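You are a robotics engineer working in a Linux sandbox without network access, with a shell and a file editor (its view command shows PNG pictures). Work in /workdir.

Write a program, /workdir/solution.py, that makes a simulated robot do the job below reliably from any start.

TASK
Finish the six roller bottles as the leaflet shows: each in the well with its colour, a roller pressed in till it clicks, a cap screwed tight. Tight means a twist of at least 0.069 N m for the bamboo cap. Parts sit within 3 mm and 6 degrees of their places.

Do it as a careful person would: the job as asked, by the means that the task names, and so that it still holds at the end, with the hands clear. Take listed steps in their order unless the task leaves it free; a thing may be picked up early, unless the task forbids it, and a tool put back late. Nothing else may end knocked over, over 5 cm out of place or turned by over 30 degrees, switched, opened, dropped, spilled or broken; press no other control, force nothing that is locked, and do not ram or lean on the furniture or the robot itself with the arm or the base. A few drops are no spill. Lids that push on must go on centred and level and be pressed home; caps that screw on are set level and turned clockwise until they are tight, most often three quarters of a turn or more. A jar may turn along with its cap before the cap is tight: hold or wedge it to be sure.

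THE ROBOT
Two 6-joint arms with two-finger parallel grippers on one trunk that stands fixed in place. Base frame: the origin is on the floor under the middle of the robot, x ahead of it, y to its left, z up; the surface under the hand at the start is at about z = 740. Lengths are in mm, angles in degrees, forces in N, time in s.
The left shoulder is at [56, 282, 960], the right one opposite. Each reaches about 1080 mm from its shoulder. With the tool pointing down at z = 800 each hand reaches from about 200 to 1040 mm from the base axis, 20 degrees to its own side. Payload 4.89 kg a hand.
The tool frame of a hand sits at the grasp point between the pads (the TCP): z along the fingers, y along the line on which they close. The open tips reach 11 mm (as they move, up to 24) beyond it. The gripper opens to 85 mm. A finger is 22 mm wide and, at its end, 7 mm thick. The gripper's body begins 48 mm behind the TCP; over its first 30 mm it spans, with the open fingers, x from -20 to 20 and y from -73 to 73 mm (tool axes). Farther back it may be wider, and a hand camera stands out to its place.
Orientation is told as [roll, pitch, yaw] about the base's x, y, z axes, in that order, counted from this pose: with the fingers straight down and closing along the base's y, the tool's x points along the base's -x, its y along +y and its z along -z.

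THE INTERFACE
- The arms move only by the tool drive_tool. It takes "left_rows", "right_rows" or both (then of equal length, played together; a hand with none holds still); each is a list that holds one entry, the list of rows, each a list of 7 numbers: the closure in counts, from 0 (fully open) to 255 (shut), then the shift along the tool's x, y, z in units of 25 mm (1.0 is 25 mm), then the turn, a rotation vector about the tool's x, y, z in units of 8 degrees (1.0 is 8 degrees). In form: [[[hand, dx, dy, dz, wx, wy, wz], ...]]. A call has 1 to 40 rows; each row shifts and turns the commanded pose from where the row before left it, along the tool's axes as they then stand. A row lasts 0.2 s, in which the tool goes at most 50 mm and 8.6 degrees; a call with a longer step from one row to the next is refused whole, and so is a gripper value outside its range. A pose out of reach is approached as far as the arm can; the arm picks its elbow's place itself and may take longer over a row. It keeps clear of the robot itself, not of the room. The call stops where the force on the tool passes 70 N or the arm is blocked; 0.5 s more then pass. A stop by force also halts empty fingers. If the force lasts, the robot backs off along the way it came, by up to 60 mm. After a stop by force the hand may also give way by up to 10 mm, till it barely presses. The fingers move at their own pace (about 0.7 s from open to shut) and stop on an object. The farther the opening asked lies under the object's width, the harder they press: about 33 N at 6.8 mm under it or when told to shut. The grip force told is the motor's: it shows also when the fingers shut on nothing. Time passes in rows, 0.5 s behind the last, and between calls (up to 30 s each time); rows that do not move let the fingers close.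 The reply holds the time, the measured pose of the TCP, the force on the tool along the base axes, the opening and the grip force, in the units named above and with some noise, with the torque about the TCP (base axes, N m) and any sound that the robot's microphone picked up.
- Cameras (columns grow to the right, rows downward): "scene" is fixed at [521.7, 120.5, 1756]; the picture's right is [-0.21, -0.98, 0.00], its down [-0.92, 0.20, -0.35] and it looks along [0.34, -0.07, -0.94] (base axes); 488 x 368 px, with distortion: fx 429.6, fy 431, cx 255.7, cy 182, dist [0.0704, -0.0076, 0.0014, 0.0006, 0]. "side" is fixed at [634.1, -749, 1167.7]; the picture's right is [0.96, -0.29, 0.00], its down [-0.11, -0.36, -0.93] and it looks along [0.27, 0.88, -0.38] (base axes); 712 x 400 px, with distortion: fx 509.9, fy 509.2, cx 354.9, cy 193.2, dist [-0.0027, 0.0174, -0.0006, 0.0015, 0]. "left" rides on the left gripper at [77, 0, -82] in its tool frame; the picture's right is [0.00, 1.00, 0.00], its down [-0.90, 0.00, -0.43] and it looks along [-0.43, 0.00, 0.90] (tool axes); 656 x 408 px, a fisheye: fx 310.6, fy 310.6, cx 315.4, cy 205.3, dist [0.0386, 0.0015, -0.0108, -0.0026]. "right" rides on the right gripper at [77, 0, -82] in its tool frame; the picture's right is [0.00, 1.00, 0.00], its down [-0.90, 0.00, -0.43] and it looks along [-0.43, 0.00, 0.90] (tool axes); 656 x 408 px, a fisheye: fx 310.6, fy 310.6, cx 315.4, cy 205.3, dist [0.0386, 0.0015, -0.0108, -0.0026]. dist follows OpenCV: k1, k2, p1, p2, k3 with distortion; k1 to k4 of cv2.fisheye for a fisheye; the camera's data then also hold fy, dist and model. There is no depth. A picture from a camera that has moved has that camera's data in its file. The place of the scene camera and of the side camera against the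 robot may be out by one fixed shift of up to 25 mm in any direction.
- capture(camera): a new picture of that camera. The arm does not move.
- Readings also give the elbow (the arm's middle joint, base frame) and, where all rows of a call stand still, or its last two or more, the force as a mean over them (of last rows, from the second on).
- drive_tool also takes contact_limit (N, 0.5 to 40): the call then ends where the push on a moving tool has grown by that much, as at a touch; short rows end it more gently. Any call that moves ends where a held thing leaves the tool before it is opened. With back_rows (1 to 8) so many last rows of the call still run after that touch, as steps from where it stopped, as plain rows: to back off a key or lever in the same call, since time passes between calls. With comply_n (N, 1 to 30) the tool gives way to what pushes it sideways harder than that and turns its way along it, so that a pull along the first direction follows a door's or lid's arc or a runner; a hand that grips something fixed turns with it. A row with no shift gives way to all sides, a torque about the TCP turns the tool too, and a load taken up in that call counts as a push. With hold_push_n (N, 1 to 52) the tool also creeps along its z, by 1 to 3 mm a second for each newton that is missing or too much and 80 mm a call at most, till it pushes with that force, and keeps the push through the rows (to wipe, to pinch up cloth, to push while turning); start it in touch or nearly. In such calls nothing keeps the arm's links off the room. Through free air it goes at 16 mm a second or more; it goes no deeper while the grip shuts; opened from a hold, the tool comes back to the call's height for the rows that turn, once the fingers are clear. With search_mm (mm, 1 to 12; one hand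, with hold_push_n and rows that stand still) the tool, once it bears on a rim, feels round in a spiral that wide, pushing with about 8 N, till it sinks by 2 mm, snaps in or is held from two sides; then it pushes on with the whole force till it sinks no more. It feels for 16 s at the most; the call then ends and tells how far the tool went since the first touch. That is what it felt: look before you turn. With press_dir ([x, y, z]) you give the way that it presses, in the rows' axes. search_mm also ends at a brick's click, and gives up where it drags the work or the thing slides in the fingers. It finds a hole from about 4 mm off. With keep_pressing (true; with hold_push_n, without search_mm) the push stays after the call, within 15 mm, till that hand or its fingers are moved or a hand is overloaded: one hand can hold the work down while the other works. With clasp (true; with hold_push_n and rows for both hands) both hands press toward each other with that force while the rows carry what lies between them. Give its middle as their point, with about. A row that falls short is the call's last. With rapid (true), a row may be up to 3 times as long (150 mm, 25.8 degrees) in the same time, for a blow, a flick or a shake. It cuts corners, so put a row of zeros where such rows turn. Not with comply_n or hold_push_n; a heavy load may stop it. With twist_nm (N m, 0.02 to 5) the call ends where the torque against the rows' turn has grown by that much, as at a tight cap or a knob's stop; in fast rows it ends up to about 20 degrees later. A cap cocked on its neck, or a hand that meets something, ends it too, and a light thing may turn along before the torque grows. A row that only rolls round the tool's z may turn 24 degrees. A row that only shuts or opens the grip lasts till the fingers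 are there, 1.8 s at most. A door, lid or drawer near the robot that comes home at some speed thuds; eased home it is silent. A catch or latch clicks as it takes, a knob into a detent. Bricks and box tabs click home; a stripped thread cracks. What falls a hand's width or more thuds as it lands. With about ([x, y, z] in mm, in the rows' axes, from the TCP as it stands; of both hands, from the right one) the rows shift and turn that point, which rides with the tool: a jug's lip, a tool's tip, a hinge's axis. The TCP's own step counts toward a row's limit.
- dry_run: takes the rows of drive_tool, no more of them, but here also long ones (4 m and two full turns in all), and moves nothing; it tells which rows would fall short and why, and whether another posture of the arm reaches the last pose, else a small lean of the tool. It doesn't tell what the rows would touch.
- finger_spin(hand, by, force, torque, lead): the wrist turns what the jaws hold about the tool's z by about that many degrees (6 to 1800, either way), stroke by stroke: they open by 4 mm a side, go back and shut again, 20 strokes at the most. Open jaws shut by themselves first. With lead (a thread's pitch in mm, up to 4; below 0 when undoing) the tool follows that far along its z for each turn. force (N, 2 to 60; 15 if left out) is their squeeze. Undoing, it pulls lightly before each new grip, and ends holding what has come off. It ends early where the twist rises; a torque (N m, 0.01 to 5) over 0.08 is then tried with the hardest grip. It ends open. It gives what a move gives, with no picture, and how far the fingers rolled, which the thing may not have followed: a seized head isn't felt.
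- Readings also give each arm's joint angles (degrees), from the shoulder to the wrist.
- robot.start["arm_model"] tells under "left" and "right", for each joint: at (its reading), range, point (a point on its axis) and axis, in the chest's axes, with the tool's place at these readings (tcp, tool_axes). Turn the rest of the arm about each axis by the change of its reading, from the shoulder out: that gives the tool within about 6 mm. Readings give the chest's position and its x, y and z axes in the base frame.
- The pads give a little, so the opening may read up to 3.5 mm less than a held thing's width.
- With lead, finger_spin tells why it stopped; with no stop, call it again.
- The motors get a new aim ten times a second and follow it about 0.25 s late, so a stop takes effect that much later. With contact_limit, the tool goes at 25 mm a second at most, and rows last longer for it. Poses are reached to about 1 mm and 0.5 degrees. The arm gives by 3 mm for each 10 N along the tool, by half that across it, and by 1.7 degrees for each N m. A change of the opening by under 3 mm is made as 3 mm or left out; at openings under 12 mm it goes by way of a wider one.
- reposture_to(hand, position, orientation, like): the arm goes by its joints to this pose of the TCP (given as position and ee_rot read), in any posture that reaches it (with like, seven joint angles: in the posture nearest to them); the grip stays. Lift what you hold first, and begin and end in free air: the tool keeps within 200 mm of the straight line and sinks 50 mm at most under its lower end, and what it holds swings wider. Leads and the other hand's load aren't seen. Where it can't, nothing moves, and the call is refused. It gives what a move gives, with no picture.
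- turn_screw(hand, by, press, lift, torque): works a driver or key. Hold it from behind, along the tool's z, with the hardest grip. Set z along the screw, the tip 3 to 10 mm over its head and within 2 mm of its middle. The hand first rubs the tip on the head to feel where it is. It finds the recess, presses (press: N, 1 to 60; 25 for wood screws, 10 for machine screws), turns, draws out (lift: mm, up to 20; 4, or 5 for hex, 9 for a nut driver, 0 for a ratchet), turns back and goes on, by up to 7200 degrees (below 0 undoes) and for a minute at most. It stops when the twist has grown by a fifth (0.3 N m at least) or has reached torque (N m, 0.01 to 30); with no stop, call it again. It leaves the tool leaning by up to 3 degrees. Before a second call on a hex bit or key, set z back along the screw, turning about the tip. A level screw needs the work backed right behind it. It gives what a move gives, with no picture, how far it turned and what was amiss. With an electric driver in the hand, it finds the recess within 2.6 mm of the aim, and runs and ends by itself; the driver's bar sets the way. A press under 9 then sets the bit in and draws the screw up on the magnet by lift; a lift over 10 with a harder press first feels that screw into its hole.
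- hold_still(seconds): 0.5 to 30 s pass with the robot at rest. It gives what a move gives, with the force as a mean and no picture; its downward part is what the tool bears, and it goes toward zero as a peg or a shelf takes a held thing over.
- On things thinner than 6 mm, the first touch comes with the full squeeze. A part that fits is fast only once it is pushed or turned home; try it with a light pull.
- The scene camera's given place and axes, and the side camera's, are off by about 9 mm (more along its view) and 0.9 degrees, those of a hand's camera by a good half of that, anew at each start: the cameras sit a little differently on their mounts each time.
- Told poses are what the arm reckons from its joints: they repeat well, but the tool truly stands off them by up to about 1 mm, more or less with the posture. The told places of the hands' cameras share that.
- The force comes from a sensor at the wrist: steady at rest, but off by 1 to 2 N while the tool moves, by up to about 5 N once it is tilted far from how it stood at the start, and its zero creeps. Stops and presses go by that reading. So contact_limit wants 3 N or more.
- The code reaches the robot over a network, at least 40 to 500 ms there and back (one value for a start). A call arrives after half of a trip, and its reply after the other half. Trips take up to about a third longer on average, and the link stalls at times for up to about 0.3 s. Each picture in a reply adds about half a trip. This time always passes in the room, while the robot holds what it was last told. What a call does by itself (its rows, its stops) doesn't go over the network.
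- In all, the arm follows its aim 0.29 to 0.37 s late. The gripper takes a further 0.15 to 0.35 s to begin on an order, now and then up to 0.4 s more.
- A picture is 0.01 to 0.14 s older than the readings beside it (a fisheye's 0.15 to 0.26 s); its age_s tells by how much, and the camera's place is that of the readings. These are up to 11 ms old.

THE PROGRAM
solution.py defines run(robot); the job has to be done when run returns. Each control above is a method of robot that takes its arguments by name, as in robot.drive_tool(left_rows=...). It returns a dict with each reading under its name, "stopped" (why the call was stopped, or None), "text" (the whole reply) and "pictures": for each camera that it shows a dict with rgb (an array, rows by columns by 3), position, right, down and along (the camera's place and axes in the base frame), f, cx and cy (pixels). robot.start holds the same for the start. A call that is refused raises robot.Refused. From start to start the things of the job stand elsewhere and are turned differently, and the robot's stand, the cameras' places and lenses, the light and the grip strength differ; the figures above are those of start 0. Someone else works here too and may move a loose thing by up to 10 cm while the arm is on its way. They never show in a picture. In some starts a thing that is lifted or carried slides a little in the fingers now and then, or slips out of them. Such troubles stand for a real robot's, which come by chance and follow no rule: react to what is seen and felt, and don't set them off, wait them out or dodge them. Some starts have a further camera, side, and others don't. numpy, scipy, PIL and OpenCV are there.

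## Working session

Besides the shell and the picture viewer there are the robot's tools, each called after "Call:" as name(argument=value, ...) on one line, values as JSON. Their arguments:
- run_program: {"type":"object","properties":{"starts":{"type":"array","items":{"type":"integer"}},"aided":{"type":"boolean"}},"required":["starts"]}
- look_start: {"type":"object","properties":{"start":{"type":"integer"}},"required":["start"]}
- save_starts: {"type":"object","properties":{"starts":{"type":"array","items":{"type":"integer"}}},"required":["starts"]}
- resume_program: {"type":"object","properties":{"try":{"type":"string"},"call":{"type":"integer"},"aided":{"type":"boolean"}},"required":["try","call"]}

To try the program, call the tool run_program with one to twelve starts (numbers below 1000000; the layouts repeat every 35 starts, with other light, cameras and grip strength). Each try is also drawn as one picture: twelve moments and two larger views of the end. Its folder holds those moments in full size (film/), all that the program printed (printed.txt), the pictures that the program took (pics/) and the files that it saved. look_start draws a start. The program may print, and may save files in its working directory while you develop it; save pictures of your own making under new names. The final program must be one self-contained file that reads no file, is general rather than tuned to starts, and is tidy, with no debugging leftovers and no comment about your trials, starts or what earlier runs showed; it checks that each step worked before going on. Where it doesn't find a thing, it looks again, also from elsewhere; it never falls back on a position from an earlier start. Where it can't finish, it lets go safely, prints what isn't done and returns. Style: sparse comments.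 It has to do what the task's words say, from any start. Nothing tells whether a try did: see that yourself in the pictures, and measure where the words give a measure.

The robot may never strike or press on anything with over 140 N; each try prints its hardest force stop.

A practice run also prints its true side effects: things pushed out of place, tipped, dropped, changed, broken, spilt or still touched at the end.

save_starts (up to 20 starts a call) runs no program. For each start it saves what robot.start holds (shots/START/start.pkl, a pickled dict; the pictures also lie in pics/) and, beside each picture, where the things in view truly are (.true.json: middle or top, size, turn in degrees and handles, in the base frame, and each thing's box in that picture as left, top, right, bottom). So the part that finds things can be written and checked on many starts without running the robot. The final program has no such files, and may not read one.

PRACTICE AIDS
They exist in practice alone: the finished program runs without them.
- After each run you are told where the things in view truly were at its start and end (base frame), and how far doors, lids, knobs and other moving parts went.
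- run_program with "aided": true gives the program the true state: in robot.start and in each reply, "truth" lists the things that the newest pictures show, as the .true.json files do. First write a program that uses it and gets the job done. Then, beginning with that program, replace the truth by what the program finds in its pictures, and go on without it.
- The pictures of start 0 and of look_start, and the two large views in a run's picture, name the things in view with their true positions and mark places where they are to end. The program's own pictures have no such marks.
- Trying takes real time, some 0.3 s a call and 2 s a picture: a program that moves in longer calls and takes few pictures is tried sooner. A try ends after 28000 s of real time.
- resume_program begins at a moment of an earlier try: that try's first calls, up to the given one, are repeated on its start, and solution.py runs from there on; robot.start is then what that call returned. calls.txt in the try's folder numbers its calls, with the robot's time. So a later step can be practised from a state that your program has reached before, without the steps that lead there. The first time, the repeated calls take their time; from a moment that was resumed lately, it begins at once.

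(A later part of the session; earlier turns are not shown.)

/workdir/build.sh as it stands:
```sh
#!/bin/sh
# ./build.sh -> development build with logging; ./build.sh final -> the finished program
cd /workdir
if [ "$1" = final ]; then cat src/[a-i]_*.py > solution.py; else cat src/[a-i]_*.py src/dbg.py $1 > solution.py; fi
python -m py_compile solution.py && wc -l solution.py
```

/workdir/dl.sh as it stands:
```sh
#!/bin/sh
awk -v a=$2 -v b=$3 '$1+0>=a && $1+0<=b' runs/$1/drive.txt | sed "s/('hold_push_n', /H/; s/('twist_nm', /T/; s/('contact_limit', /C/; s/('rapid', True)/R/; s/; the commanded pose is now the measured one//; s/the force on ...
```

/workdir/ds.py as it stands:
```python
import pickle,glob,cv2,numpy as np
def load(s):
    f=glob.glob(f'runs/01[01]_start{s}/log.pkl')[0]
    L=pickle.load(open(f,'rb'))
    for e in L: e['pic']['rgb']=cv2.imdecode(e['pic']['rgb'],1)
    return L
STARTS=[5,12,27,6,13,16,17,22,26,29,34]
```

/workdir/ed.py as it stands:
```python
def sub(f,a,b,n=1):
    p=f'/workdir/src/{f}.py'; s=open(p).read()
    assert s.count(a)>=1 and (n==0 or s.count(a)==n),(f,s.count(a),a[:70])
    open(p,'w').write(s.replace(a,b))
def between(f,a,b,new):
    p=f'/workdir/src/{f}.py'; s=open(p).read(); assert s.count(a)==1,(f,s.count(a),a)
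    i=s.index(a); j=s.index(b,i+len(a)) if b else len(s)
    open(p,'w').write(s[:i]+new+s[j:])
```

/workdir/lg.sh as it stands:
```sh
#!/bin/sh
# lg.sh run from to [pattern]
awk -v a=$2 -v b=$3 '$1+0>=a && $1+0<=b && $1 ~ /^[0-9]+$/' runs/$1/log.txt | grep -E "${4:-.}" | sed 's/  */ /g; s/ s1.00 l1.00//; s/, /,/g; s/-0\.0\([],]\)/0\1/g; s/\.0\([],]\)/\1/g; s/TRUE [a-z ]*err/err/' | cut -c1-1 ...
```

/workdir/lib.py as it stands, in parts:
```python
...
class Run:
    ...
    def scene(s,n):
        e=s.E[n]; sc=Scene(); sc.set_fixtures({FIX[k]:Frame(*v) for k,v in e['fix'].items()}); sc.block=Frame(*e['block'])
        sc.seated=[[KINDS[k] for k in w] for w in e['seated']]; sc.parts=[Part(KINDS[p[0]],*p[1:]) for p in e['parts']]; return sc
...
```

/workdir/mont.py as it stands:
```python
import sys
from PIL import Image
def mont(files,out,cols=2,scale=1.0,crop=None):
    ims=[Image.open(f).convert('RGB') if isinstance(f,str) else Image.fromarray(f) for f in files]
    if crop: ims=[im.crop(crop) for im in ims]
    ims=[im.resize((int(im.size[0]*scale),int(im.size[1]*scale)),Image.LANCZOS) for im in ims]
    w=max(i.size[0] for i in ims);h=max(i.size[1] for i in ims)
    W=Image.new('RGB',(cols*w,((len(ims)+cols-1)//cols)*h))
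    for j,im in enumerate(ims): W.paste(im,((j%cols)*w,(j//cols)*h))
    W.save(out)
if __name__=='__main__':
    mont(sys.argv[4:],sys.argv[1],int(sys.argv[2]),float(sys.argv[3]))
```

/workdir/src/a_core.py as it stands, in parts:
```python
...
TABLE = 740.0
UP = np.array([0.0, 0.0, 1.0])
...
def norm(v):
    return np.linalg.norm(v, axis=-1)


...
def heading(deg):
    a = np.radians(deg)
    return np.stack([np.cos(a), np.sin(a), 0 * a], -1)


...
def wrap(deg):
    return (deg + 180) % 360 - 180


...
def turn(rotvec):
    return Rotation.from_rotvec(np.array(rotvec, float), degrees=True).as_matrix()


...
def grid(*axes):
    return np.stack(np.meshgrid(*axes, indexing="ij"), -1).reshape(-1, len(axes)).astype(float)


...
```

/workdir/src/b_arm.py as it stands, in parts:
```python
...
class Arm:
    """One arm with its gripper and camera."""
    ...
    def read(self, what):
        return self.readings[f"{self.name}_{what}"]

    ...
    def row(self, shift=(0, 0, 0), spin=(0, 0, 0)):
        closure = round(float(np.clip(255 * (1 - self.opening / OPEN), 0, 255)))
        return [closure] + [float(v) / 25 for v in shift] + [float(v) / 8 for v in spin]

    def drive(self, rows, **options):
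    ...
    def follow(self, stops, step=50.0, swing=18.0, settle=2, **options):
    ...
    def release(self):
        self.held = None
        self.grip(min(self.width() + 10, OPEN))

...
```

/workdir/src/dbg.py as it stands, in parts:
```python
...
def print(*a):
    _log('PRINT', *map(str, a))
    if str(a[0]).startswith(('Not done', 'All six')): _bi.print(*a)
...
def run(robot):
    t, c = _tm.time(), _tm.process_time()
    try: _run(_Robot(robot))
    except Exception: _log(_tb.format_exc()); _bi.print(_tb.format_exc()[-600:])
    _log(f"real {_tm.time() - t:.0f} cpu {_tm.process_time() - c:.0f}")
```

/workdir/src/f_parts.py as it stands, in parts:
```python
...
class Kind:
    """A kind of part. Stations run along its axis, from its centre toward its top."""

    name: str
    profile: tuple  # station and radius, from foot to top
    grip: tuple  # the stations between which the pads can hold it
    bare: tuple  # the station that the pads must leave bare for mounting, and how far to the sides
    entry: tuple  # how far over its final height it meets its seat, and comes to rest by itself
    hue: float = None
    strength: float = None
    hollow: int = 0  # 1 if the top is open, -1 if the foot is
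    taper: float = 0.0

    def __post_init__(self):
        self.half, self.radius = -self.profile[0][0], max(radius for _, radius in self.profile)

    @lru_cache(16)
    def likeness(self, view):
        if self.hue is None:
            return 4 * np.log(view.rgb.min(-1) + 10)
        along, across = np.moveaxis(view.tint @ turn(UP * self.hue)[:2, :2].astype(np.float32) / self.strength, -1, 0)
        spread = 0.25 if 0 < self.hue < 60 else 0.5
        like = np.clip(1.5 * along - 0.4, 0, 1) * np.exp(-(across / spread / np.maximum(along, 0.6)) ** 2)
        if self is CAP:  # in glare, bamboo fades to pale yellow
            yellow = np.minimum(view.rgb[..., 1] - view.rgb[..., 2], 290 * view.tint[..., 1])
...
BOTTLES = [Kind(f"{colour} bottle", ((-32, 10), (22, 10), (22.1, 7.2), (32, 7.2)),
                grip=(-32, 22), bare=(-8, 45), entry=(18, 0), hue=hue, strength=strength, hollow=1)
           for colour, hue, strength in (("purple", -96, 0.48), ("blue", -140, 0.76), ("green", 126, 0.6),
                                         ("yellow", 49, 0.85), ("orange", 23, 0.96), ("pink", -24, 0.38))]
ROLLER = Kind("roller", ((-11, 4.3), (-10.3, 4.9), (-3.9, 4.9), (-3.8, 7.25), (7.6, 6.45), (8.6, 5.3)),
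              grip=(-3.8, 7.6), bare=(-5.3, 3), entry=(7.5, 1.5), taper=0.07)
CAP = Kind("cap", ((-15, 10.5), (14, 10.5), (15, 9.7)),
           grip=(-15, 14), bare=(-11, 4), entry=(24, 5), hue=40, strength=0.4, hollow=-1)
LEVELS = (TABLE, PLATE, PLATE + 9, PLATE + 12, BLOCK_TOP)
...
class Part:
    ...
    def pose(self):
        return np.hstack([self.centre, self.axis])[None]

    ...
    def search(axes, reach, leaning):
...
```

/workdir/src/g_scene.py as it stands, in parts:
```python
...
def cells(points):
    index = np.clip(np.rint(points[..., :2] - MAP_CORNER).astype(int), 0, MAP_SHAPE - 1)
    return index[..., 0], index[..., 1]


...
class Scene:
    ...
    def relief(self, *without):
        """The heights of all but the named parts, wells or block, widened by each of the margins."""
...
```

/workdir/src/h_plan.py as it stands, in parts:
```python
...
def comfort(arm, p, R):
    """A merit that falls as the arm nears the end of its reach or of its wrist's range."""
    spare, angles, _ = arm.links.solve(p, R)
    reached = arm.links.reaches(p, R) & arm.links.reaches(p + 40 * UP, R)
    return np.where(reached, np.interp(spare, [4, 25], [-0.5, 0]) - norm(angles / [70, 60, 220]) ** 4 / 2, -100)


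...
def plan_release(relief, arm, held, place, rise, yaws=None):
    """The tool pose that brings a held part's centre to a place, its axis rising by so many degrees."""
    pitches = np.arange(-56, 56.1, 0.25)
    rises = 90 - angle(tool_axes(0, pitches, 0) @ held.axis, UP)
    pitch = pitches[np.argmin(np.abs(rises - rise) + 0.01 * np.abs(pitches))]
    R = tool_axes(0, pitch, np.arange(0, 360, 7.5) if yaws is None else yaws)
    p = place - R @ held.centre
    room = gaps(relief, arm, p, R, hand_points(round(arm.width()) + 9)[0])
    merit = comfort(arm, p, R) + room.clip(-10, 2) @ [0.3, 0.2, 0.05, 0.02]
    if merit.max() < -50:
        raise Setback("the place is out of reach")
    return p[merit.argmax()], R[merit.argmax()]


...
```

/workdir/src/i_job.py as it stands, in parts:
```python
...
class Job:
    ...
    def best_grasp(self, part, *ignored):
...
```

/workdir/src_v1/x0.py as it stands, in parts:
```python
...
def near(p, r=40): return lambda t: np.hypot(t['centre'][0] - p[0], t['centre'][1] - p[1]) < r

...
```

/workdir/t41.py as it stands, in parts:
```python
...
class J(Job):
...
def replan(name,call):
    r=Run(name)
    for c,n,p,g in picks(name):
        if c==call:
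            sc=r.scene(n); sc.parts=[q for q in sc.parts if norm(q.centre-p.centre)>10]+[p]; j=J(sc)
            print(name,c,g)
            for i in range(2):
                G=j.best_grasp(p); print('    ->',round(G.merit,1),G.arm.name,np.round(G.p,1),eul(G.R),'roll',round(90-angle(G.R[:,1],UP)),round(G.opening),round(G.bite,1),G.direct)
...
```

View /workdir/v/a.png

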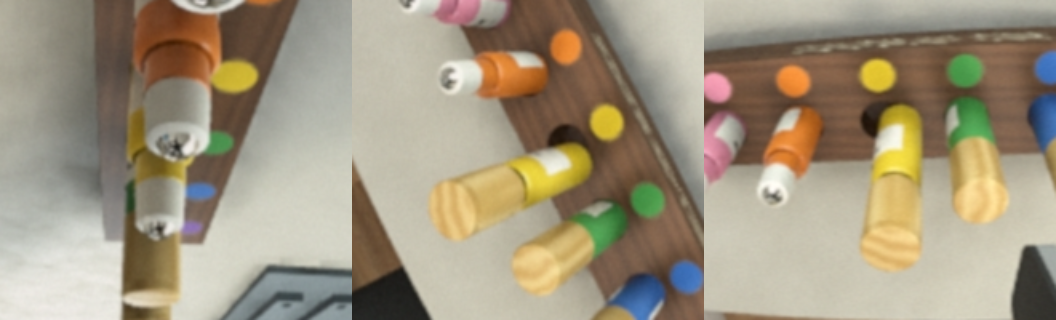

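```bash
cd /workdir; cat > t50.py <<'EOF'
import re,glob,numpy as np
rows=[]
for d in sorted(glob.glob('runs/019_start*')+glob.glob('runs/020_start*')):
    L=open(d+'/log.txt').read().split('\n'); D={int(l.split()[0]):l for l in open(d+'/drive.txt')}
    st=0
    for i,l in enumerate(L):
        if re.search(r'mount \d cap',l): st=1
        if st==1 and '=track_block' in l: st=2; c0=int(l.split()[0]); sl=[]
        if st==2 and 'SLIP' in l: sl.append(l.split()[2])
        if st==2 and '=lower' in l:
            st=0; c=int(l.split()[0]); m=re.search(r'\[(.*)\] (\S+)',l); tgt=np.array(eval(m[1]))
            out=[]
            for k in range(c0,c+2):
                if k in D and ('contact' in D[k] or k==c+1):
                    a=re.findall(r'\[(-?[\d.]+,-?[\d.]+,-?[\d.]+)\]',D[k]); rw=re.search(r'row (\d+)',D[k])
                    out.append((np.array(eval(a[0]))-tgt,np.array(eval(a[2])),rw and int(rw[1])))
            rows.append((d[5:],c,float(m[2]),out,sl))
print(len(rows))
left=np.array([r[2] for r in rows]); print('left',np.round(np.percentile(left,[0,5,25,50,75,95,100]),1))
print('stopped',np.mean([r[3][0][2] is not None for r in rows]))
F=np.array([r[3][-2][1]-r[3][-1][1] for r in rows]); print('Fz',np.round(np.percentile(F[:,2],[0,5,25,50,75,95,100]),1),'Fxy',np.round(np.percentile(np.hypot(F[:,0],F[:,1]),[0,5,25,50,75,95,100]),1))
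for r in rows:
    if r[4]: print(r[0],r[1],r[2],r[4],[(np.round(o[0][2],1).item(),o[1].tolist(),o[2]) for o in r[3]])
EOF
python t50.py; cat src/x2.py; ./lg.sh 020_start51 2176 2196 'pick|=lower|push|feel|HEARD|PRINT'
```

```text
129
left [-0.2  1.9  3.2  3.7  4.1 15.3 24.6]
stopped 0.9612403100775194
Fz [-9.6 -5.7  0.7  1.   1.2  1.5  4. ] Fxy [0.  0.1 0.2 0.3 0.4 0.8 3.2]
019_start1 581 23.19 ['[0.4,-1.0,-0.2]', '[-0.3,-0.7,-0.7]'] [(23.2, [1.6, -0.3, 1.8], 5), (23.2, [1.4, -0.9, 2.4], 3), (23.4, [1.5, -1.2, 10.8], None)]
019_start1 618 2.92 ['[1.3,-0.9,-0.1]'] [(2.9, [1.6, -0.7, 3.2], 12), (2.9, [1.1, -1.8, 2.1], 2), (2.9, [1.2, -1.4, 1.1], None)]
019_start14 807 4.44 ['[1.4,0.5,-0.0]', '[1.2,0.2,0.5]'] [(4.4, [1.6, 1.7, 0.1], 12), (4.4, [1.5, 1.6, -0.1], 2), (4.4, [1.9, 1.6, -1.0], None)]
019_start15 596 2.56 ['[0.4,0.6,-0.8]'] [(2.6, [-0.4, 1.3, 2.0], 12), (2.6, [-0.5, 1.4, 2.2], 2), (2.6, [-0.6, 1.7, 1.2], None)]
019_start15 786 3.2 ['[0.6,0.6,0.8]'] [(3.0, [0.4, 1.4, 2.7], 12), (3.2, [0.2, 1.5, 2.2], 2), (3.2, [0.3, 1.5, 1.6], None)]
019_start7 757 3.19 ['[-0.5,-0.1,-0.7]', '[-0.1,0.4,-0.3]'] [(3.2, [0.6, 0.2, 2.1], 12), (3.2, [0.8, 0.5, 2.1], 2), (3.2, [0.5, 0.0, 1.3], None)]
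019_start8 1582 22.36 ['[4.7,0.4,2.6]', '[4.2,-0.6,2.5]'] [(22.4, [1.8, -0.6, -0.5], 5), (22.4, [1.3, -0.9, -0.4], 3), (21.7, [1.8, -1.5, 7.1], None)]
019_start8 1621 24.18 ['[-0.6,-0.4,0.5]', '[0.0,-0.2,1.3]'] [(24.2, [1.7, -0.6, -0.3], 5), (24.2, [1.6, -0.7, -0.1], 3), (23.8, [1.9, -0.9, 6.8], None)]
020_start24 402 4.57 ['[-0.2,0.5,0.3]', '[-0.9,-0.1,-0.2]'] [(5.0, [2.3, 0.4, 4.2], 12), (4.6, [2.1, 0.1, 2.0], 3), (4.6, [2.2, 1.1, 2.9], None)]
020_start28 559 3.37 ['[0.0,0.6,-0.5]'] [(3.4, [-1.9, -1.5, 3.4], 12), (3.4, [-2.1, -1.5, 3.3], 2), (3.4, [-2.0, -1.4, 2.2], None)]
020_start30 576 8.56 ['[-15.3,0.3,-3.8]'] [(8.3, [0.0, -1.0, 5.9], 12), (8.6, [0.5, -0.8, 1.7], 3), (5.8, [-1.6, 1.6, 7.5], None)]
020_start51 2293 0.19 ['[-0.7,0.7,-1.1]'] [(0.2, [-4.2, 0.1, -0.2], None), (0.2, [-3.7, -0.3, -0.3], None)]

def run(robot):
    arm = Arm(robot, "right", dict(robot.start))
    def cap():
        r = robot.capture(camera="right")
        print([(t['centre'], t.get('turn'), t['tilt']) for t in r['truth'] if 'bamboo' in t['name'] and t['centre'][0] > 960 and t['centre'][1] < -50])
    c, out = np.array([1018.0, -106, 750.5]), np.array([0.27, -0.96, 0])
    R = tool_axes(0, -48, 68)
    arm.opening = 0
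    low = np.array([11 * np.sign(-R[2, 0]), 0, tip(0)])
    p = c + 12.5 * out + 10.5 * UP - R @ low
    print(p, arm.links.solve(p, R)[0], arm.links.solve(p + 45 * out, R)[0])
    arm.go((np.array([900, -250, 900.]), R), (p + 30 * out + 30 * UP, R), (p + 8 * UP, R))
    cap()
    print(arm.lower(p - 4 * UP), arm.read("force"))
    down = [float(v) for v in -arm.aim[1][2]]
    for k in range(3):
        arm.drive([arm.row(R.T @ out * 2.5)] * 6, hold_push_n=3, press_dir=down)
        print(arm.pose()[0], arm.read("force")); cap()
    arm.go((arm.aim[0] + 30 * UP, R))
    cap()
2178 =lower [578.6,133.6,791.4] -0.66
2196 =lower [590.3,133.4,848.7] 5.66
2196 =feel -0.34
```

```bash
cd /workdir; sed -n '572,576p' runs/020_start30/calls.txt; cat > src/x3.py <<'EOF'

def run(robot):
    arm = Arm(robot, "right", dict(robot.start)); arm.opening = 0
    def show(r):
        T = [(t['name'][:4], t['centre'], t['tilt'], t['yaw']) for t in r['truth'] if norm(np.array(t['centre'][:2]) - [577, 80]) < 15]
        _bi.print(arm.pose()[0][2], arm.read("force"), str(T).replace('.0', '').replace(' ', ''), (r['stopped'] or '')[:70], r.get('heard'))
    p, R = arm.aim
    for z in (840, 837, 835.5, 834, 832.5, 831):
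        show(arm.follow([(np.array([574, 94.7, z]), R)], step=2.3, contact_limit=4))
EOF
./build.sh src/x3.py
```

```text
572 1035.8 s drive_tool
573 1036.0 s capture
574 1037.8 s drive_tool
575 1041.2 s drive_tool
576 1042.5 s drive_tool
1718 solution.py
```

Call:
resume_program(try="020_start30", call=574, aided=true)

```text
start 30: the program ran to its end; ended at 1047 s after 6 calls; force stops 0; side effects: none; picture: runs/021_start30/film.png
truly, at the start (base frame, mm): bottle block middle [837.0, 13.0, 752.0], turned 134.0 degrees; purple roller bottle middle [902.0, 211.0, 780.0], turned 89.0 degrees; blue roller bottle middle [791.0, 406.0, 780.0], turned 102.0 degrees; green roller bottle middle [816.0, 259.0, 780.0], turned 38.0 degrees; yellow roller bottle middle [896.0, 424.0, 772.0], turned -143.0 degrees; orange roller bottle middle [819.0, 212.0, 780.0], turned -123.0 degrees; pink roller bottle middle [925.0, 372.0, 780.0], turned 48.0 degrees; steel roller middle [607.0, -253.0, 747.0], turned -98.0 degrees; bamboo cap middle [807.0, -217.0, 758.0], turned -103.0 degrees; steel roller middle [642.0, -399.0, 747.0], turned 9.0 degrees; bamboo cap middle [806.0, -257.0, 758.0], turned -167.0 degrees; steel roller middle [662.0, -208.0, 747.0], turned -26.0 degrees; bamboo cap middle [883.0, -312.0, 758.0], turned -143.0 degrees; steel roller middle [851.0, -190.0, 755.0], turned -167.0 degrees; bamboo cap middle [820.0, -139.0, 755.0], turned 99.0 degrees; steel roller middle [958.0, -191.0, 747.0], turned 39.0 degrees
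truly, at the end (base frame, mm): bottle block middle [584.0, 62.0, 752.0], turned 91.0 degrees; purple roller bottle middle [579.0, -38.0, 778.0], turned 13.0 degrees; blue roller bottle middle [578.0, 2.0, 778.0], turned -45.0 degrees; green roller bottle middle [577.0, 42.0, 778.0], turned -123.0 degrees; yellow roller bottle middle [771.0, -78.0, 750.0], turned 156.0 degrees; orange roller bottle middle [576.0, 122.0, 778.0], turned -171.0 degrees; pink roller bottle middle [575.0, 162.0, 778.0], turned -38.0 degrees; steel roller middle [579.0, -38.0, 814.0], turned -46.0 degrees; bamboo cap middle [652.0, -377.0, 750.0], turned -13.0 degrees; steel roller middle [578.0, 2.0, 814.0], turned 123.0 degrees; bamboo cap middle [577.0, 42.0, 815.0], turned 46.0 degrees; steel roller middle [577.0, 42.0, 814.0], turned -104.0 degrees; bamboo cap middle [882.0, -312.0, 758.0], turned -144.0 degrees; steel roller middle [756.0, -111.0, 750.0], turned 156.0 degrees; bamboo cap middle [820.0, -139.0, 755.0], turned 96.0 degrees; steel roller middle [575.0, 162.0, 814.0], turned 75.0 degrees
840.2 [0.4, -0.5, 0.7] [('yell',[576,79,778],0,140),('bamb',[576,79,828],1,111),('stee',[576,79,814],0,112)]  None
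837.6 [0.6, -0.5, 0.5] [('yell',[576,79,778],0,140),('bamb',[576,79,826],1,111),('stee',[576,79,814],0,112)]  None
835.7 [0.4, -0.5, 0.7] [('yell',[576,79,778],0,140),('bamb',[576,79,824],1,111),('stee',[576,79,814],0,112)]  None
833.8 [0.2, -0.5, 0.4] [] stopped in row 3 (right hand): the held thing left the tool; the comma thud
832.7 [0.4, -0.5, 0.5] []  None
830.9 [0.6, -0.5, 0.7] []  None
```

```bash
cd /workdir; cat > t51.py <<'EOF'
from lib import *
import re
rows=[]
for d in sorted(glob.glob('runs/019_start*')+glob.glob('runs/020_start*')):
    L=open(d+'/log.txt').read().split('\n'); r=Run(d[5:]); st=0
    for l in L:
        if re.search(r'mount \d cap',l): st=1
        if st==1 and '=track_block' in l:
            st=0; n=int(re.search(r'v(\d+)',l)[1]); T=r.E[n]['truth']
            cap=[t for t in T if 'bamboo' in t['name'] and t['centre'][2]>845]
            if not cap: continue
            cap=cap[0]; near=lambda key: [t for t in T if key in t['name'] and norm(np.array(t['centre'][:2])-cap['centre'][:2])<19]
            b,ro=near('roller bottle'),near('steel')
            if d.endswith('51'): print(n,cap,[(t['centre'],t['yaw'],t['tilt']) for t in T if 'pink' in t['name']])
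            if b: rows.append((int(wrap(cap['yaw']-b[0]['yaw'])),ro and int(wrap(cap['yaw']-ro[0]['yaw'])),d[14:],n,cap['tilt'],b[0]['tilt']))
print(sorted(x[0] for x in rows)); print(sorted(x[1] for x in rows if x[1]!=[]))
r=Run('020_start51'); print([(t['name'],t['centre'],t['yaw'],t['tilt']) for t in r.E[374]['truth'] if t['centre'][0]<620])
EOF
python t51.py
```

```text
368 {'name': 'bamboo cap', 'centre': [589.0, 133.0, 866.0], 'size': [21.0, 21.0, 30.0], 'yaw': -77.0, 'tilt': 1, 'foot_top_z': [851.0, 881.0]} [([588.0, 13.0, 778.0], 164.0, 0)]
373 {'name': 'bamboo cap', 'centre': [588.0, 16.0, 860.0], 'size': [21.0, 21.0, 30.0], 'yaw': -46.0, 'tilt': 1, 'foot_top_z': [845.0, 875.0]} [([588.0, 14.0, 778.0], 164.0, 0)]
383 {'name': 'bamboo cap', 'centre': [587.0, 13.0, 863.0], 'size': [21.0, 21.0, 30.0], 'yaw': -133.0, 'tilt': 0, 'foot_top_z': [848.0, 879.0]} [([-7348.0, 16754.0, -59968.0], 132.0, 8)]
394 {'name': 'bamboo cap', 'centre': [592.0, 12.0, 866.0], 'size': [21.0, 21.0, 30.0], 'yaw': -149.0, 'tilt': 1, 'foot_top_z': [850.0, 881.0]} [([-7348.0, 16754.0, -59968.0], 132.0, 8)]
404 {'name': 'bamboo cap', 'centre': [591.0, 11.0, 862.0], 'size': [21.0, 21.0, 30.0], 'yaw': -178.0, 'tilt': 1, 'foot_top_z': [847.0, 877.0]} [([-7348.0, 16754.0, -59968.0], 132.0, 8)]
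415 {'name': 'bamboo cap', 'centre': [592.0, 12.0, 863.0], 'size': [21.0, 21.0, 30.0], 'yaw': 150.0, 'tilt': 1, 'foot_top_z': [847.0, 878.0]} [([-7348.0, 16754.0, -59968.0], 132.0, 8)]
[-177, -177, -164, -154, -148, -141, -134, -133, -132, -123, -120, -116, -106, -105, -103, -101, -99, -88, -82, -81, -79, -77, -72, -67, -63, -57, -57, -52, -48, -43, -40, -35, -35, -33, -32, -31, -31, -31, -29, -27, -24, -14, -7, -6, -3, 3, 14, 19, 21, 29, 31, 31, 35, 36, 44, 45, 56, 59, 69, 72, 72, 79, 83, 85, 97, 104, 105, 106, 108, 115, 124, 130, 131, 138, 150, 150, 150, 155, 156, 165, 168, 172, 173]
[-179, -177, -171, -167, -163, -162, -145, -143, -142, -140, -138, -132, -132, -131, -129, -127, -125, -123, -108, -102, -99, -98, -84, -84, -82, -81, -64, -62, -53, -49, -48, -35, -35, -34, -27, -26, -13, -13, -8, -5, -3, -1, 2, 12, 13, 20, 21, 21, 41, 43, 48, 48, 49, 56, 57, 58, 75, 83, 92, 109, 109, 122, 131, 139, 142, 144, 147, 149, 150, 154, 159, 173]
[('bottle block', [582.0, 114.0, 752.0], -91.0, 0), ('purple roller bottle', [591.0, 214.0, 778.0], 149.0, 0), ('blue roller bottle', [591.0, 173.0, 778.0], 56.0, 0), ('green roller bottle', [590.0, 134.0, 778.0], -167.0, 0), ('yellow roller bottle', [589.0, 94.0, 778.0], 87.0, 0), ('orange roller bottle', [589.0, 54.0, 778.0], -56.0, 0), ('pink roller bottle', [588.0, 14.0, 778.0], 164.0, 0), ('bamboo cap', [528.0, 159.0, 866.0], -65.0, 40), ('steel roller', [591.0, 214.0, 814.0], -108.0, 0), ('steel roller', [590.0, 134.0, 814.0], -20.0, 0), ('bamboo cap', [590.0, 134.0, 815.0], -146.0, 0), ('steel roller', [591.0, 173.0, 814.0], 175.0, 0), ('steel roller', [588.0, 14.0, 814.0], -33.0, 0)]
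```

```bash
cd /workdir; cat > src/x3.py <<'EOF'

def run(robot):
    arm = Arm(robot, "right", dict(robot.start)); arm.opening = 0
    def show(r, tag):
        T = [(t['centre'], t['tilt'], t['yaw']) for t in r['truth'] if norm(np.array(t['centre'][:2]) - [577, 80]) < 15 and 'steel' not in t['name']]
        _bi.print(tag, arm.read("force")[2], str(T).replace('.0', '').replace(' ', ''), (r['stopped'] or '')[:50], r.get('heard') or '')
        return len(T) == 2 and T[0][0][2] < 780
    p, R = arm.aim; c = np.array([576.6, 79.5, 0])
    for yaw in (15, 10, 6, 4, -4, 2, -2, 31, 30, 29, 1, -1, 0):
        Q = turn(UP * yaw); at = lambda z: (c + Q @ (np.array([574, 94.7, z]) - c), Q @ R)
        arm.follow([at(842)], step=5, swing=6)
        if not show(arm.follow([at(833)], step=2.3, contact_limit=4), yaw): break
        arm.follow([at(842)], step=5)
EOF
./build.sh src/x3.py
```

```text
1722 solution.py
```

Call:
resume_program(try="020_start30", call=574, aided=true)

```text
start 30: the program ran to its end; ended at 1104 s after 39 calls; force stops 0; side effects: roll cap0 is still touched; picture: runs/022_start30/film.png
truly, at the start (base frame, mm): bottle block middle [837.0, 13.0, 752.0], turned 134.0 degrees; purple roller bottle middle [902.0, 211.0, 780.0], turned 89.0 degrees; blue roller bottle middle [791.0, 406.0, 780.0], turned 102.0 degrees; green roller bottle middle [816.0, 259.0, 780.0], turned 38.0 degrees; yellow roller bottle middle [896.0, 424.0, 772.0], turned -143.0 degrees; orange roller bottle middle [819.0, 212.0, 780.0], turned -123.0 degrees; pink roller bottle middle [925.0, 372.0, 780.0], turned 48.0 degrees; steel roller middle [607.0, -253.0, 747.0], turned -98.0 degrees; bamboo cap middle [807.0, -217.0, 758.0], turned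 -103.0 degrees; steel roller middle [642.0, -399.0, 747.0], turned 9.0 degrees; bamboo cap middle [806.0, -257.0, 758.0], turned -167.0 degrees; steel roller middle [662.0, -208.0, 747.0], turned -26.0 degrees; bamboo cap middle [883.0, -312.0, 758.0], turned -143.0 degrees; steel roller middle [851.0, -190.0, 755.0], turned -167.0 degrees; bamboo cap middle [820.0, -139.0, 755.0], turned 99.0 degrees; steel roller middle [958.0, -191.0, 747.0], turned 39.0 degrees
truly, at the end (base frame, mm): bottle block middle [584.0, 58.0, 752.0], turned 92.0 degrees; purple roller bottle middle [579.0, -41.0, 778.0], turned 5.0 degrees; blue roller bottle middle [579.0, -1.0, 778.0], turned -45.0 degrees; green roller bottle middle [578.0, 38.0, 778.0], turned -127.0 degrees; yellow roller bottle middle [576.0, 78.0, 787.0], turned 125.0 degrees; orange roller bottle middle [576.0, 118.0, 778.0], turned -172.0 degrees; pink roller bottle middle [575.0, 159.0, 778.0], turned -41.0 degrees; bamboo cap middle [576.0, 79.0, 830.0], turned 111.0 degrees; bamboo cap middle [578.0, 38.0, 815.0], turned 42.0 degrees; bamboo cap middle [882.0, -312.0, 758.0], turned -144.0 degrees; steel roller middle [576.0, 79.0, 823.0], turned 97.0 degrees; bamboo cap middle [820.0, -139.0, 755.0], turned 96.0 degrees; steel roller middle [575.0, 159.0, 814.0], turned 73.0 degrees; bamboo cap middle [579.0, -1.0, 815.0], turned -4.0 degrees; steel roller middle [576.0, 118.0, 814.0], turned -175.0 degrees; bamboo cap middle [579.0, -41.0, 815.0], turned -106.0 degrees
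15 0.3 [([577,78,779],1,140),([577,78,821],1,126)]  
10 0.4 [([577,78,779],1,135),([577,78,821],1,121)]  
6 0.3 [([576,78,779],1,132),([576,78,821],1,117)]  
4 0.2 [([576,78,779],1,129),([576,79,821],1,115)]  
-4 0.5 [([576,78,779],1,122),([577,78,821],1,107)]  
2 0.3 [([577,78,778],1,127),([576,79,821],1,113)]  
-2 0.3 [([576,78,779],0,123),([576,78,821],0,109)]  
31 0.3 [([577,78,779],1,156),([577,79,821],1,142)]  
30 -0.1 [([577,78,779],1,155),([576,79,821],1,141)]  
29 0.5 [([577,78,779],1,154),([577,78,821],1,140)]  
1 -0.1 [([576,78,779],1,126),([576,78,821],1,112)]  
-1 -0.1 [([576,78,778],1,124),([576,79,821],1,110)]  
0 0.3 [([576,78,778],1,125),([576,79,821],1,111)]
```

```bash
cd /workdir; cat > src/x3.py <<'EOF'

def run(robot):
    arm = Arm(robot, "right", dict(robot.start)); arm.opening = 0
    def show(r, tag):
        T = [(t['centre'], t['tilt'], t['yaw']) for t in r['truth'] if norm(np.array(t['centre'][:2]) - [577, 80]) < 15 and 'steel' not in t['name']]
        _bi.print(tag, arm.pose()[0][2], arm.read("force"), str(T).replace('.0', '').replace(' ', ''), (r['stopped'] or '')[:50], r.get('heard') or '')
        return len(T) == 2 and T[0][0][2] < 780
    p, R = arm.aim
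    show(arm.follow([(np.array([574, 94.7, 837.5]), R)], step=2.3, contact_limit=4), 'low')
    arm.release()
    show(arm.drive([arm.row()] * 2), 'open')
    show(arm.follow([(p + 20 * UP, R)], step=10), 'up')
EOF
./build.sh src/x3.py
```

```text
1721 solution.py
```

Call:
resume_program(try="020_start30", call=574, aided=true)

```text
start 30: the program ran to its end; ended at 1045 s after 4 calls; force stops 0; side effects: none; picture: runs/023_start30/film.png
truly, at the start (base frame, mm): bottle block middle [837.0, 13.0, 752.0], turned 134.0 degrees; purple roller bottle middle [902.0, 211.0, 780.0], turned 89.0 degrees; blue roller bottle middle [791.0, 406.0, 780.0], turned 102.0 degrees; green roller bottle middle [816.0, 259.0, 780.0], turned 38.0 degrees; yellow roller bottle middle [896.0, 424.0, 772.0], turned -143.0 degrees; orange roller bottle middle [819.0, 212.0, 780.0], turned -123.0 degrees; pink roller bottle middle [925.0, 372.0, 780.0], turned 48.0 degrees; steel roller middle [607.0, -253.0, 747.0], turned -98.0 degrees; bamboo cap middle [807.0, -217.0, 758.0], turned -103.0 degrees; steel roller middle [642.0, -399.0, 747.0], turned 9.0 degrees; bamboo cap middle [806.0, -257.0, 758.0], turned -167.0 degrees; steel roller middle [662.0, -208.0, 747.0], turned -26.0 degrees; bamboo cap middle [883.0, -312.0, 758.0], turned -143.0 degrees; steel roller middle [851.0, -190.0, 755.0], turned -167.0 degrees; bamboo cap middle [820.0, -139.0, 755.0], turned 99.0 degrees; steel roller middle [958.0, -191.0, 747.0], turned 39.0 degrees
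truly, at the end (base frame, mm): bottle block middle [583.0, 60.0, 752.0], turned 92.0 degrees; purple roller bottle middle [579.0, -40.0, 778.0], turned 5.0 degrees; blue roller bottle middle [579.0, 0.0, 778.0], turned -45.0 degrees; green roller bottle middle [577.0, 39.0, 778.0], turned -127.0 degrees; yellow roller bottle middle [576.0, 80.0, 778.0], turned 140.0 degrees; orange roller bottle middle [575.0, 120.0, 778.0], turned -172.0 degrees; pink roller bottle middle [574.0, 160.0, 778.0], turned -41.0 degrees; bamboo cap middle [576.0, 80.0, 820.0], turned 111.0 degrees; bamboo cap middle [577.0, 39.0, 815.0], turned 42.0 degrees; bamboo cap middle [882.0, -312.0, 758.0], turned -144.0 degrees; steel roller middle [576.0, 80.0, 814.0], turned 112.0 degrees; bamboo cap middle [820.0, -139.0, 755.0], turned 96.0 degrees; steel roller middle [574.0, 160.0, 814.0], turned 73.0 degrees; bamboo cap middle [579.0, 0.0, 815.0], turned -4.0 degrees; steel roller middle [575.0, 120.0, 814.0], turned -175.0 degrees; bamboo cap middle [579.0, -40.0, 815.0], turned -106.0 degrees
low 836.9 [0.5, -0.6, 0.7] [([576,79,778],0,140),([576,79,825],1,111)]  
open 837.0 [0.7, -0.2, 0.7] [([576,80,778],0,140),([576,80,820],0,111)]  
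up 876.6 [0.4, -0.4, 0.1] [([576,80,778],0,140),([576,80,820],0,111)]
```

```bash
cd /workdir; cat > e7.py <<'EOF'
from ed import *
sub('f_parts',"entry=(24, 5)","entry=(24, 14)")
sub('f_parts',"meets its seat, and comes to rest by itself","meets its seat, and may be let go")
EOF
python e7.py; cat > t52.py <<'EOF'
from t41 import *
replan('020_start51',379)
r=Run('020_start51'); sc=r.scene(82); print(sc.block.origin,[ (k.name,f.origin) for k,f in sc.fixtures.items()])
h=sc.relief()[...,0]; print((h[cells(grid(np.arange(520,720,20),np.arange(-330,-200,20),[0]))].reshape(10,-1)-TABLE).T.astype(int))
print([(p.kind.name,np.round(p.centre)) for p in sc.parts])
print([(t['name'],t['centre']) for t in r.E[82]['truth'] if 'steel' in t['name']])
EOF
python t52.py; grep -n "pick <roller \[5[78]" runs/020_start*/log.txt | grep -v start51 | sed -E 's/.*start([0-9]+).*pick <roller/\1/; s/ s0.*G/ G/' | head -8;  grep "pick <roller" runs/020_start51/log.txt | head -6 | sed -E 's/ +/ /g'
```

```text
020_start51 379 G(m7.1 right [580.8,-270.5,765.8] R[0,0,1] o27 b5.9 d0)
    -> 7.1 right [ 580.6 -270.5  765.8] [0, 0, 1] roll 0 27 6.0 False
    -> 7.1 right [ 579.7 -270.5  765.8] [0, 0, 1] roll 0 27 6.0 False
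[579.73437877 112.24226936   0.        ] [('left tray', array([809.95380041, 401.40376922,   0.        ])), ('leaflet', array([982.04586916, 108.60929726,   0.        ])), ('right tray', array([ 815.65768433, -170.0862847 ,    0.        ]))]
[[ 0  0  0  0  0  0  0  0  0  0]
 [ 0  0  0  0  0  0  0  0  0  0]
 [ 0  0  0  0  0  0  0  0  0  8]
 [ 0  0  0 14  0  0  0  0  0  8]
 [ 0  0  0  0  0  0  0  0  0  8]
 [ 0  0  0  0  0  0  0  0  0  8]
 [ 0  0  0  0  0  0  0  0  0  8]]
[('cap', array([932.,  25., 751.])), ('cap', array([806.,  -2., 751.])), ('cap', array([ 820., -167.,  759.])), ('cap', array([ 841., -384.,  751.])), ('cap', array([1019., -120.,  751.])), ('cap', array([820., -53., 759.])), ('roller', array([ 937., -265.,  755.])), ('roller', array([648., -85., 747.])), ('roller', array([952., 475., 747.])), ('roller', array([ 581., -270.,  747.]))]
[('steel roller', [648.0, -85.0, 747.0]), ('steel roller', [589.0, 212.0, 814.0]), ('steel roller', [588.0, 133.0, 814.0]), ('steel roller', [588.0, 173.0, 814.0]), ('steel roller', [936.0, -264.0, 755.0])]
18 [580.3,-299.4,747.0] ax[1.0, -0.01, -0.07] G(m7.8 right [594.5,-299.5,765.4] R[0,50,-1] o26 b3.9 d1)
18 [582.8,-268.9,747.0] ax[0.13, -0.99, -0.07] G(m7.7 right [584.6,-282.8,765.8] R[0,-48,97] o27 b3.8 d1)
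18 [581.6,-270.7,747.0] ax[1.0, 0.02, -0.07] G(m7.8 right [595.9,-270.5,765.4] R[0,50,1] o27 b3.9 d1)
23 [587.1,-270.1,747.0] ax[0.05, 1.0, -0.07] G(m7.7 right [587.8,-256.0,765.8] R[0,-48,-93] o27 b3.8 d1)
23 [585.0,-377.7,747.0] ax[0.82, -0.57, -0.07] G(m7.8 right [596.8,-385.8,765.4] R[0,50,-35] o26 b3.9 d1)
25 [580.6,-270.7,747.0] ax[1.0, 0.03, -0.07] G(m7.8 right [594.9,-270.3,765.4] R[0,50,2] o26 b3.9 d1)
28 [580.8,-272.5,747.0] ax[1.0, 0.03, -0.07] G(m7.8 right [595.9,-272.2,764.1] R[0,56,1] o26 b4.0 d1)
28 [582.3,-270.2,747.0] ax[1.0, 0.01, -0.07] G(m7.8 right [597.6,-270.0,764.0] R[0,56,1] o26 b4.0 d1)
 245 pick <roller [692.2,-212.9,755.0] ax[-0.44, 0.89, -0.07] s0.54 l0.21> G(m5.8 right [685.2,-215.6,774.8] R[0,-2,21] o36 b4.2 d0)
 250 =pick <roller [-6.8,0.0,20.5] ax[0.0, 1.0, 0.0] s1.00 l1.00> 22.40
 258 pick <roller [579.7,-269.1,747.0] ax[-0.03, 1.0, -0.07] s0.32 l0.13> G(m7.8 right [579.3,-254.9,765.7] R[0,-49,-88] o27 b3.8 d1)
 263 =pick <roller [4.4,-0.0,22.7] ax[0.71, 0.0, -0.71] s1.00 l1.00> 13.30
 286 pick <roller [750.7,-118.3,755.0] ax[0.99, -0.1, -0.07] s0.51 l0.18> G(m6.5 right [744.6,-117.7,775.8] R[0,-33,-6] o26 b4.1 d0)
 291 =pick <roller [6.2,0.0,20.0] ax[-0.8, 0.0, 0.6] s1.00 l1.00> 13.70
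```

```bash
cd /workdir; cat > e8.py <<'EOF'
from ed import *
sub('h_plan',"""    merit = comfort(arm, p, R) + room.clip(-10, 2) @ [0.3, 0.2, 0.05, 0.02]
""","""    merit = comfort(arm, p, R) + room.clip(-10, 2) @ [0.3, 0.2, 0.05, 0.02]
    merit += 3 * (R[:, 0] @ held.axis).clip(-1, 0.3)  # a top that points at the robot is hard to take again
""")
sub('f_parts',"@lru_cache(16)","@lru_cache(8)",2)
sub('dbg','''cpu {_tm.process_time() - c:.0f}")''','''cpu {_tm.process_time() - c:.0f} rss {__import__('resource').getrusage(0).ru_maxrss // 1000}")''')
EOF
python e8.py; cat > t53.py <<'EOF'
from t41 import *
import resource
print('base',resource.getrusage(0).ru_maxrss//1000)
r=Run('020_start51'); sc=r.scene(82); j=J(sc)
for kind in (ROLLER,CAP,BOTTLES[0]):
  for spot in ((560,-270),(580,-380),(580,330)):
    out=[]
    for a in (-100,-70,0,70,100,180):
        p=Part(kind,[*spot,TABLE+kind.radius],heading(np.array(float(a)))-UP*kind.taper); sc.parts=[p]; j.arm=j.right if spot[1]<0 else j.left
        G=j.best_grasp(p); out.append(f'{G.arm.name[0]}{G.merit:.1f}{"d" if G.direct else "-"}')
    print(kind.name,spot,*out)
print('rss',resource.getrusage(0).ru_maxrss//1000)
EOF
python t53.py; ./lg.sh 020_start51 2395 2430 '=inspect|pick|PRINT|survey' | head; ./lg.sh 020_start32 440 515 'pick|PRINT' | head -5; ./lg.sh 020_start25 52 62; ./dl.sh 020_start25 57 61; ./lg.sh 020_start25 690 700
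```

```text
base 124
roller (560, -270) r7.9d r7.8d r7.9d r7.8d r7.9d r7.1-
roller (580, -380) r7.7d r7.8d r7.9d r7.8d r7.9d r7.1-
roller (580, 330) l7.2d l7.4d l7.9d l7.8d l7.9d l7.1-
cap (560, -270) r8.4d r8.3d r8.4d r8.3d r8.4d r7.5-
cap (580, -380) r8.2d r8.3d r8.4d r8.4d r8.5d r7.5-
cap (580, 330) l7.9d l8.1d l8.4d l8.3d l8.4d l7.5-
purple bottle (560, -270) r8.4d r8.3d r8.3d r8.3d r8.4d r7.5-
purple bottle (580, -380) r8.2d r8.3d r8.3d r8.3d r8.4d r7.5-
purple bottle (580, 330) l7.8d l8.0d l8.3d l8.3d l8.4d l7.5-
rss 254
2399 survey right
2413 =survey [F(810,401.4,-2.0),F(981.7,109.4,-0.1),F(815.5,-170.4,-0.1)] 
2413 survey left
2428 =survey [F(810.1,401.2,-2.1),F(980.2,110.9,-0.2),F(815.5,-170.4,-0.1)] 
2428 PRINT pink bottle,cap: no cap was found
2430 survey right
 447 pick <cap [747.4,-184.9,758.5] ax[-0.38,-0.92,0] s0.50 l0.16> G(m6.8 right [753.2,-171,779] R[0,21,67] o33 b4.7 d0)
 452 =pick <cap [6.5,0,24.6] ax[0.93,0,0.36]> 19.90
 460 pick <cap [580.4,-269.6,750.5] ax[-1,0,0] s0.49 l0.12> G(m7.5 right [579.8,-269.6,765.6] R[0,0,0] o33 b9.2 d0)
 465 =pick <cap [-0.4,0,15.3] ax[1,0,0]> 19.90
 473 pick <cap [580.9,-270.2,750.5] ax[-1,0.01,0] s0.51 l0.16> G(m7.5 right [583.5,-270.3,765.6] R[0,0,-1] o33 b9.2 d0)
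 52 =survey [F(822.5,296.3,0.3),F(978.5,9.9,0.2),F(815,-268.7,0.3)] 
 52 bring_block
 54 =track_block v25 F(749.7,25.2,344.0) err[-1.3,0.2]
 54 =locate_block F(749.7,25.2,344.0)
 57 =lower [749.7,25.2,763.5] 0.12
 58 =take_block right [[749.7,25.2,763.5],R[0,0,-16]] [[590,60,763.5],R[0,0,-90]]
 60 STOP stopped in row 13 (right hand): the held thing left the tool; the commanded pose is now the measured one
 60 !! bring_block the right arm was stopped: stopped in row 13 (right hand): the held thing left the tool; the commanded pose is now the measured one
 60 PRINT getting ready: the right arm was stopped: stopped in row 13 (right hand): the held thing left the tool; the commanded pose is now the measured one
 60 recover
57 r n12 [C4)] [750.5,25.1,763.6] [0.0,0.0,-15.9] [0.8,-0.2,-0.4] [0.02,0.12,0.0] 72.4  
58 r n1 [] [750.2,25.3,763.7] [-0.1,0.0,-15.9] [1.5,-0.6,-0.4] [0.06,0.05,-0.03] 58.0  
59 r n6 [] [749.9,25.3,826.5] [0.0,0.0,-15.9] [0.9,0.4,-2.6] [-0.04,0.14,-0.03] 58.0  
60 r n13 [] [590.2,59.8,814.4] [0.2,0.2,-90.0] [0.5,-0.2,-0.2] [0.03,0.09,0.0] 31.6 stopped in row 13: the held thing left the tool 
61 r n1 [] [590.3,59.7,814.4] [0.2,0.2,-90.0] [1.1,0.0,-0.5] [0.0,0.16,0.0] 0.0  
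 694 =lower [597.3,2.4,848.7] 5.16
 694 =feel -0.84
 695 screw_cap 5
 695 mount 5 cap
 695 fetch cap
 695 inspect <cap [760.3,10,758.1] ax[0.41,-0.54,0.74] s0.27 l0.09>
 697 !! inspect there is no free way
 697 PRINT pink bottle,cap: there is no free way
 697 recover
 699 screw_cap 5
 699 mount 5 cap
 699 fetch cap
 699 inspect <cap [966.5,-197.7,750.5] ax[-0.41,0.91,0] s0.26 l0.02>
```

```bash
cd /workdir; grep -n -A4 "pick <cap \[10" runs/020_start*/log.txt | sed -E 's/runs.020_start//; s/log.txt.[0-9]+.//; s/ +/ /g' | cut -c1-150 | head -24; grep -h real runs/020_start*/log.txt | tr '\n' ';'; ./lg.sh 020_start31 655 700 'twist|PRINT|feel'; ./lg.sh 020_start31 335 372 'pick|PRINT|SLIP|STOP'
```

```text
19/ 653 pick <cap [1006.8,-186.1,755.1] ax[0.92, 0.04, -0.38] s0.42 l0.09> G(m7.5 right [1005.4,-186.1,769.2] R[0,-19,3] o33 b9.0 d0)
19/ 656 =lower [1005.4,-186.1,769.2] 0.09
19/ 658 INHAND [0.7,-0.2,-0.5] tilt-1 down [0.3,-0.0,0.9]
19/ 658 =pick <cap [3.4,-0.0,13.9] ax[-0.75, -0.0, 0.67] s1.00 l1.00> 20.30
19/ 661 =lower [603.3,-270.0,762.1] 3.26
--
19/ 728 pick <cap [1058.5,-259.2,750.5] ax[0.93, -0.37, 0.0] s0.44 l0.07> G(m7.0 right [1044.9,-253.8,767.6] R[0,-34,-22] o33 b6.6 d0)
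19/ 731 =lower [1044.9,-253.8,767.6] 0.29
19/ 733 =pick <cap [-2.5,-0.0,22.5] ax[-0.83, -0.0, 0.55] s1.00 l1.00> 20.30
19/ 735 =lower [595.4,-270.0,766.9] 0.90
19/ 737 =set_down <cap [610.3,-269.7,750.5] ax[1.0, -0.0, 0.01] s0.20 l1.00>
--
21/ 664 pick <cap [1028.6,-58.8,750.5] ax[-0.71, 0.71, 0.0] s0.44 l0.12> G(m6.1 right [1022.7,-64.7,766.2] R[0,-43,45] o42 b6.5 d0)
21/ 667 =lower [1022.7,-64.7,766.2] 0.63
21/ 669 INHAND [-0.7,0.3,0.5] tilt0 down [0.7,-0.0,0.7]
21/ 669 =pick <cap [4.9,0.0,17.6] ax[0.0, 1.0, -0.0] s1.00 l1.00> 30.00
21/ 672 =lower [614.9,-270.0,767.1] 1.36
--
23/ 690 pick <cap [1021.0,-183.9,750.5] ax[-0.36, 0.93, 0.0] s0.40 l0.12> G(m5.3 right [1008.7,-186.6,767.2] R[0,-18,13] o45 b4.0 d0)
23/ 693 =lower [1008.7,-186.6,767.2] 0.48
23/ 695 =pick <cap [-6.8,-0.0,20.2] ax[0.0, 1.0, -0.0] s1.00 l1.00> 30.00
23/ 697 =lower [603.2,-270.0,769.7] 1.11
23/ 699 =set_down <cap [609.6,-268.9,750.6] ax[0.0, 1.0, 0.0] s0.20 l1.00>
--
 804 real 1876 cpu 90; 811 real 2047 cpu 89; 746 real 2078 cpu 87; 775 real 1961 cpu 91; 775 real 1921 cpu 86; 785 real 2016 cpu 89; 795 real 2031 cpu 90; 806 real 1874 cpu 93; 878 real 2143 cpu 95;2510 real 4534 cpu 280; 655 =twist 0.09 [629.5,40.1,836.4]
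 659 =twist 0.10 [629.2,40,836.5]
 663 =twist 0.09 [628.9,40.6,837.2]
 667 =twist 0.07 [628.9,40.5,836.8]
 671 =twist 0.11 [629.2,40.3,836.7]
 677 PRINT yellow bottle,cap: the cap is not tight yet
 344 pick <roller [1034.3,188.6,757.3] ax[-0.01,-1,-0.07] s0.18 l0.00> G(m5.3 left [1018.5,188.6,773.3] R[0,-24,0] o35 b3.1 d0)
 348 !! pick the roller is not in the fingers
 348 PRINT pink bottle,roller: the roller is not in the fingers
 364 pick <roller [968,-374.1,747] ax[0.16,0.98,-0.07] s0.36 l0.11> G(m6.9 right [967.8,-375.7,767.4] R[0,11,-99] o26 b5.1 d0)
 369 =pick <roller [-2.3,0,20.3] ax[0.97,0,0.25]> 13.60
 370 STOP stopped in row 14 (right hand): the held thing left the tool; the commanded pose is now the measured one
 370 PRINT pink bottle,roller: the roller is not in the fingers
```

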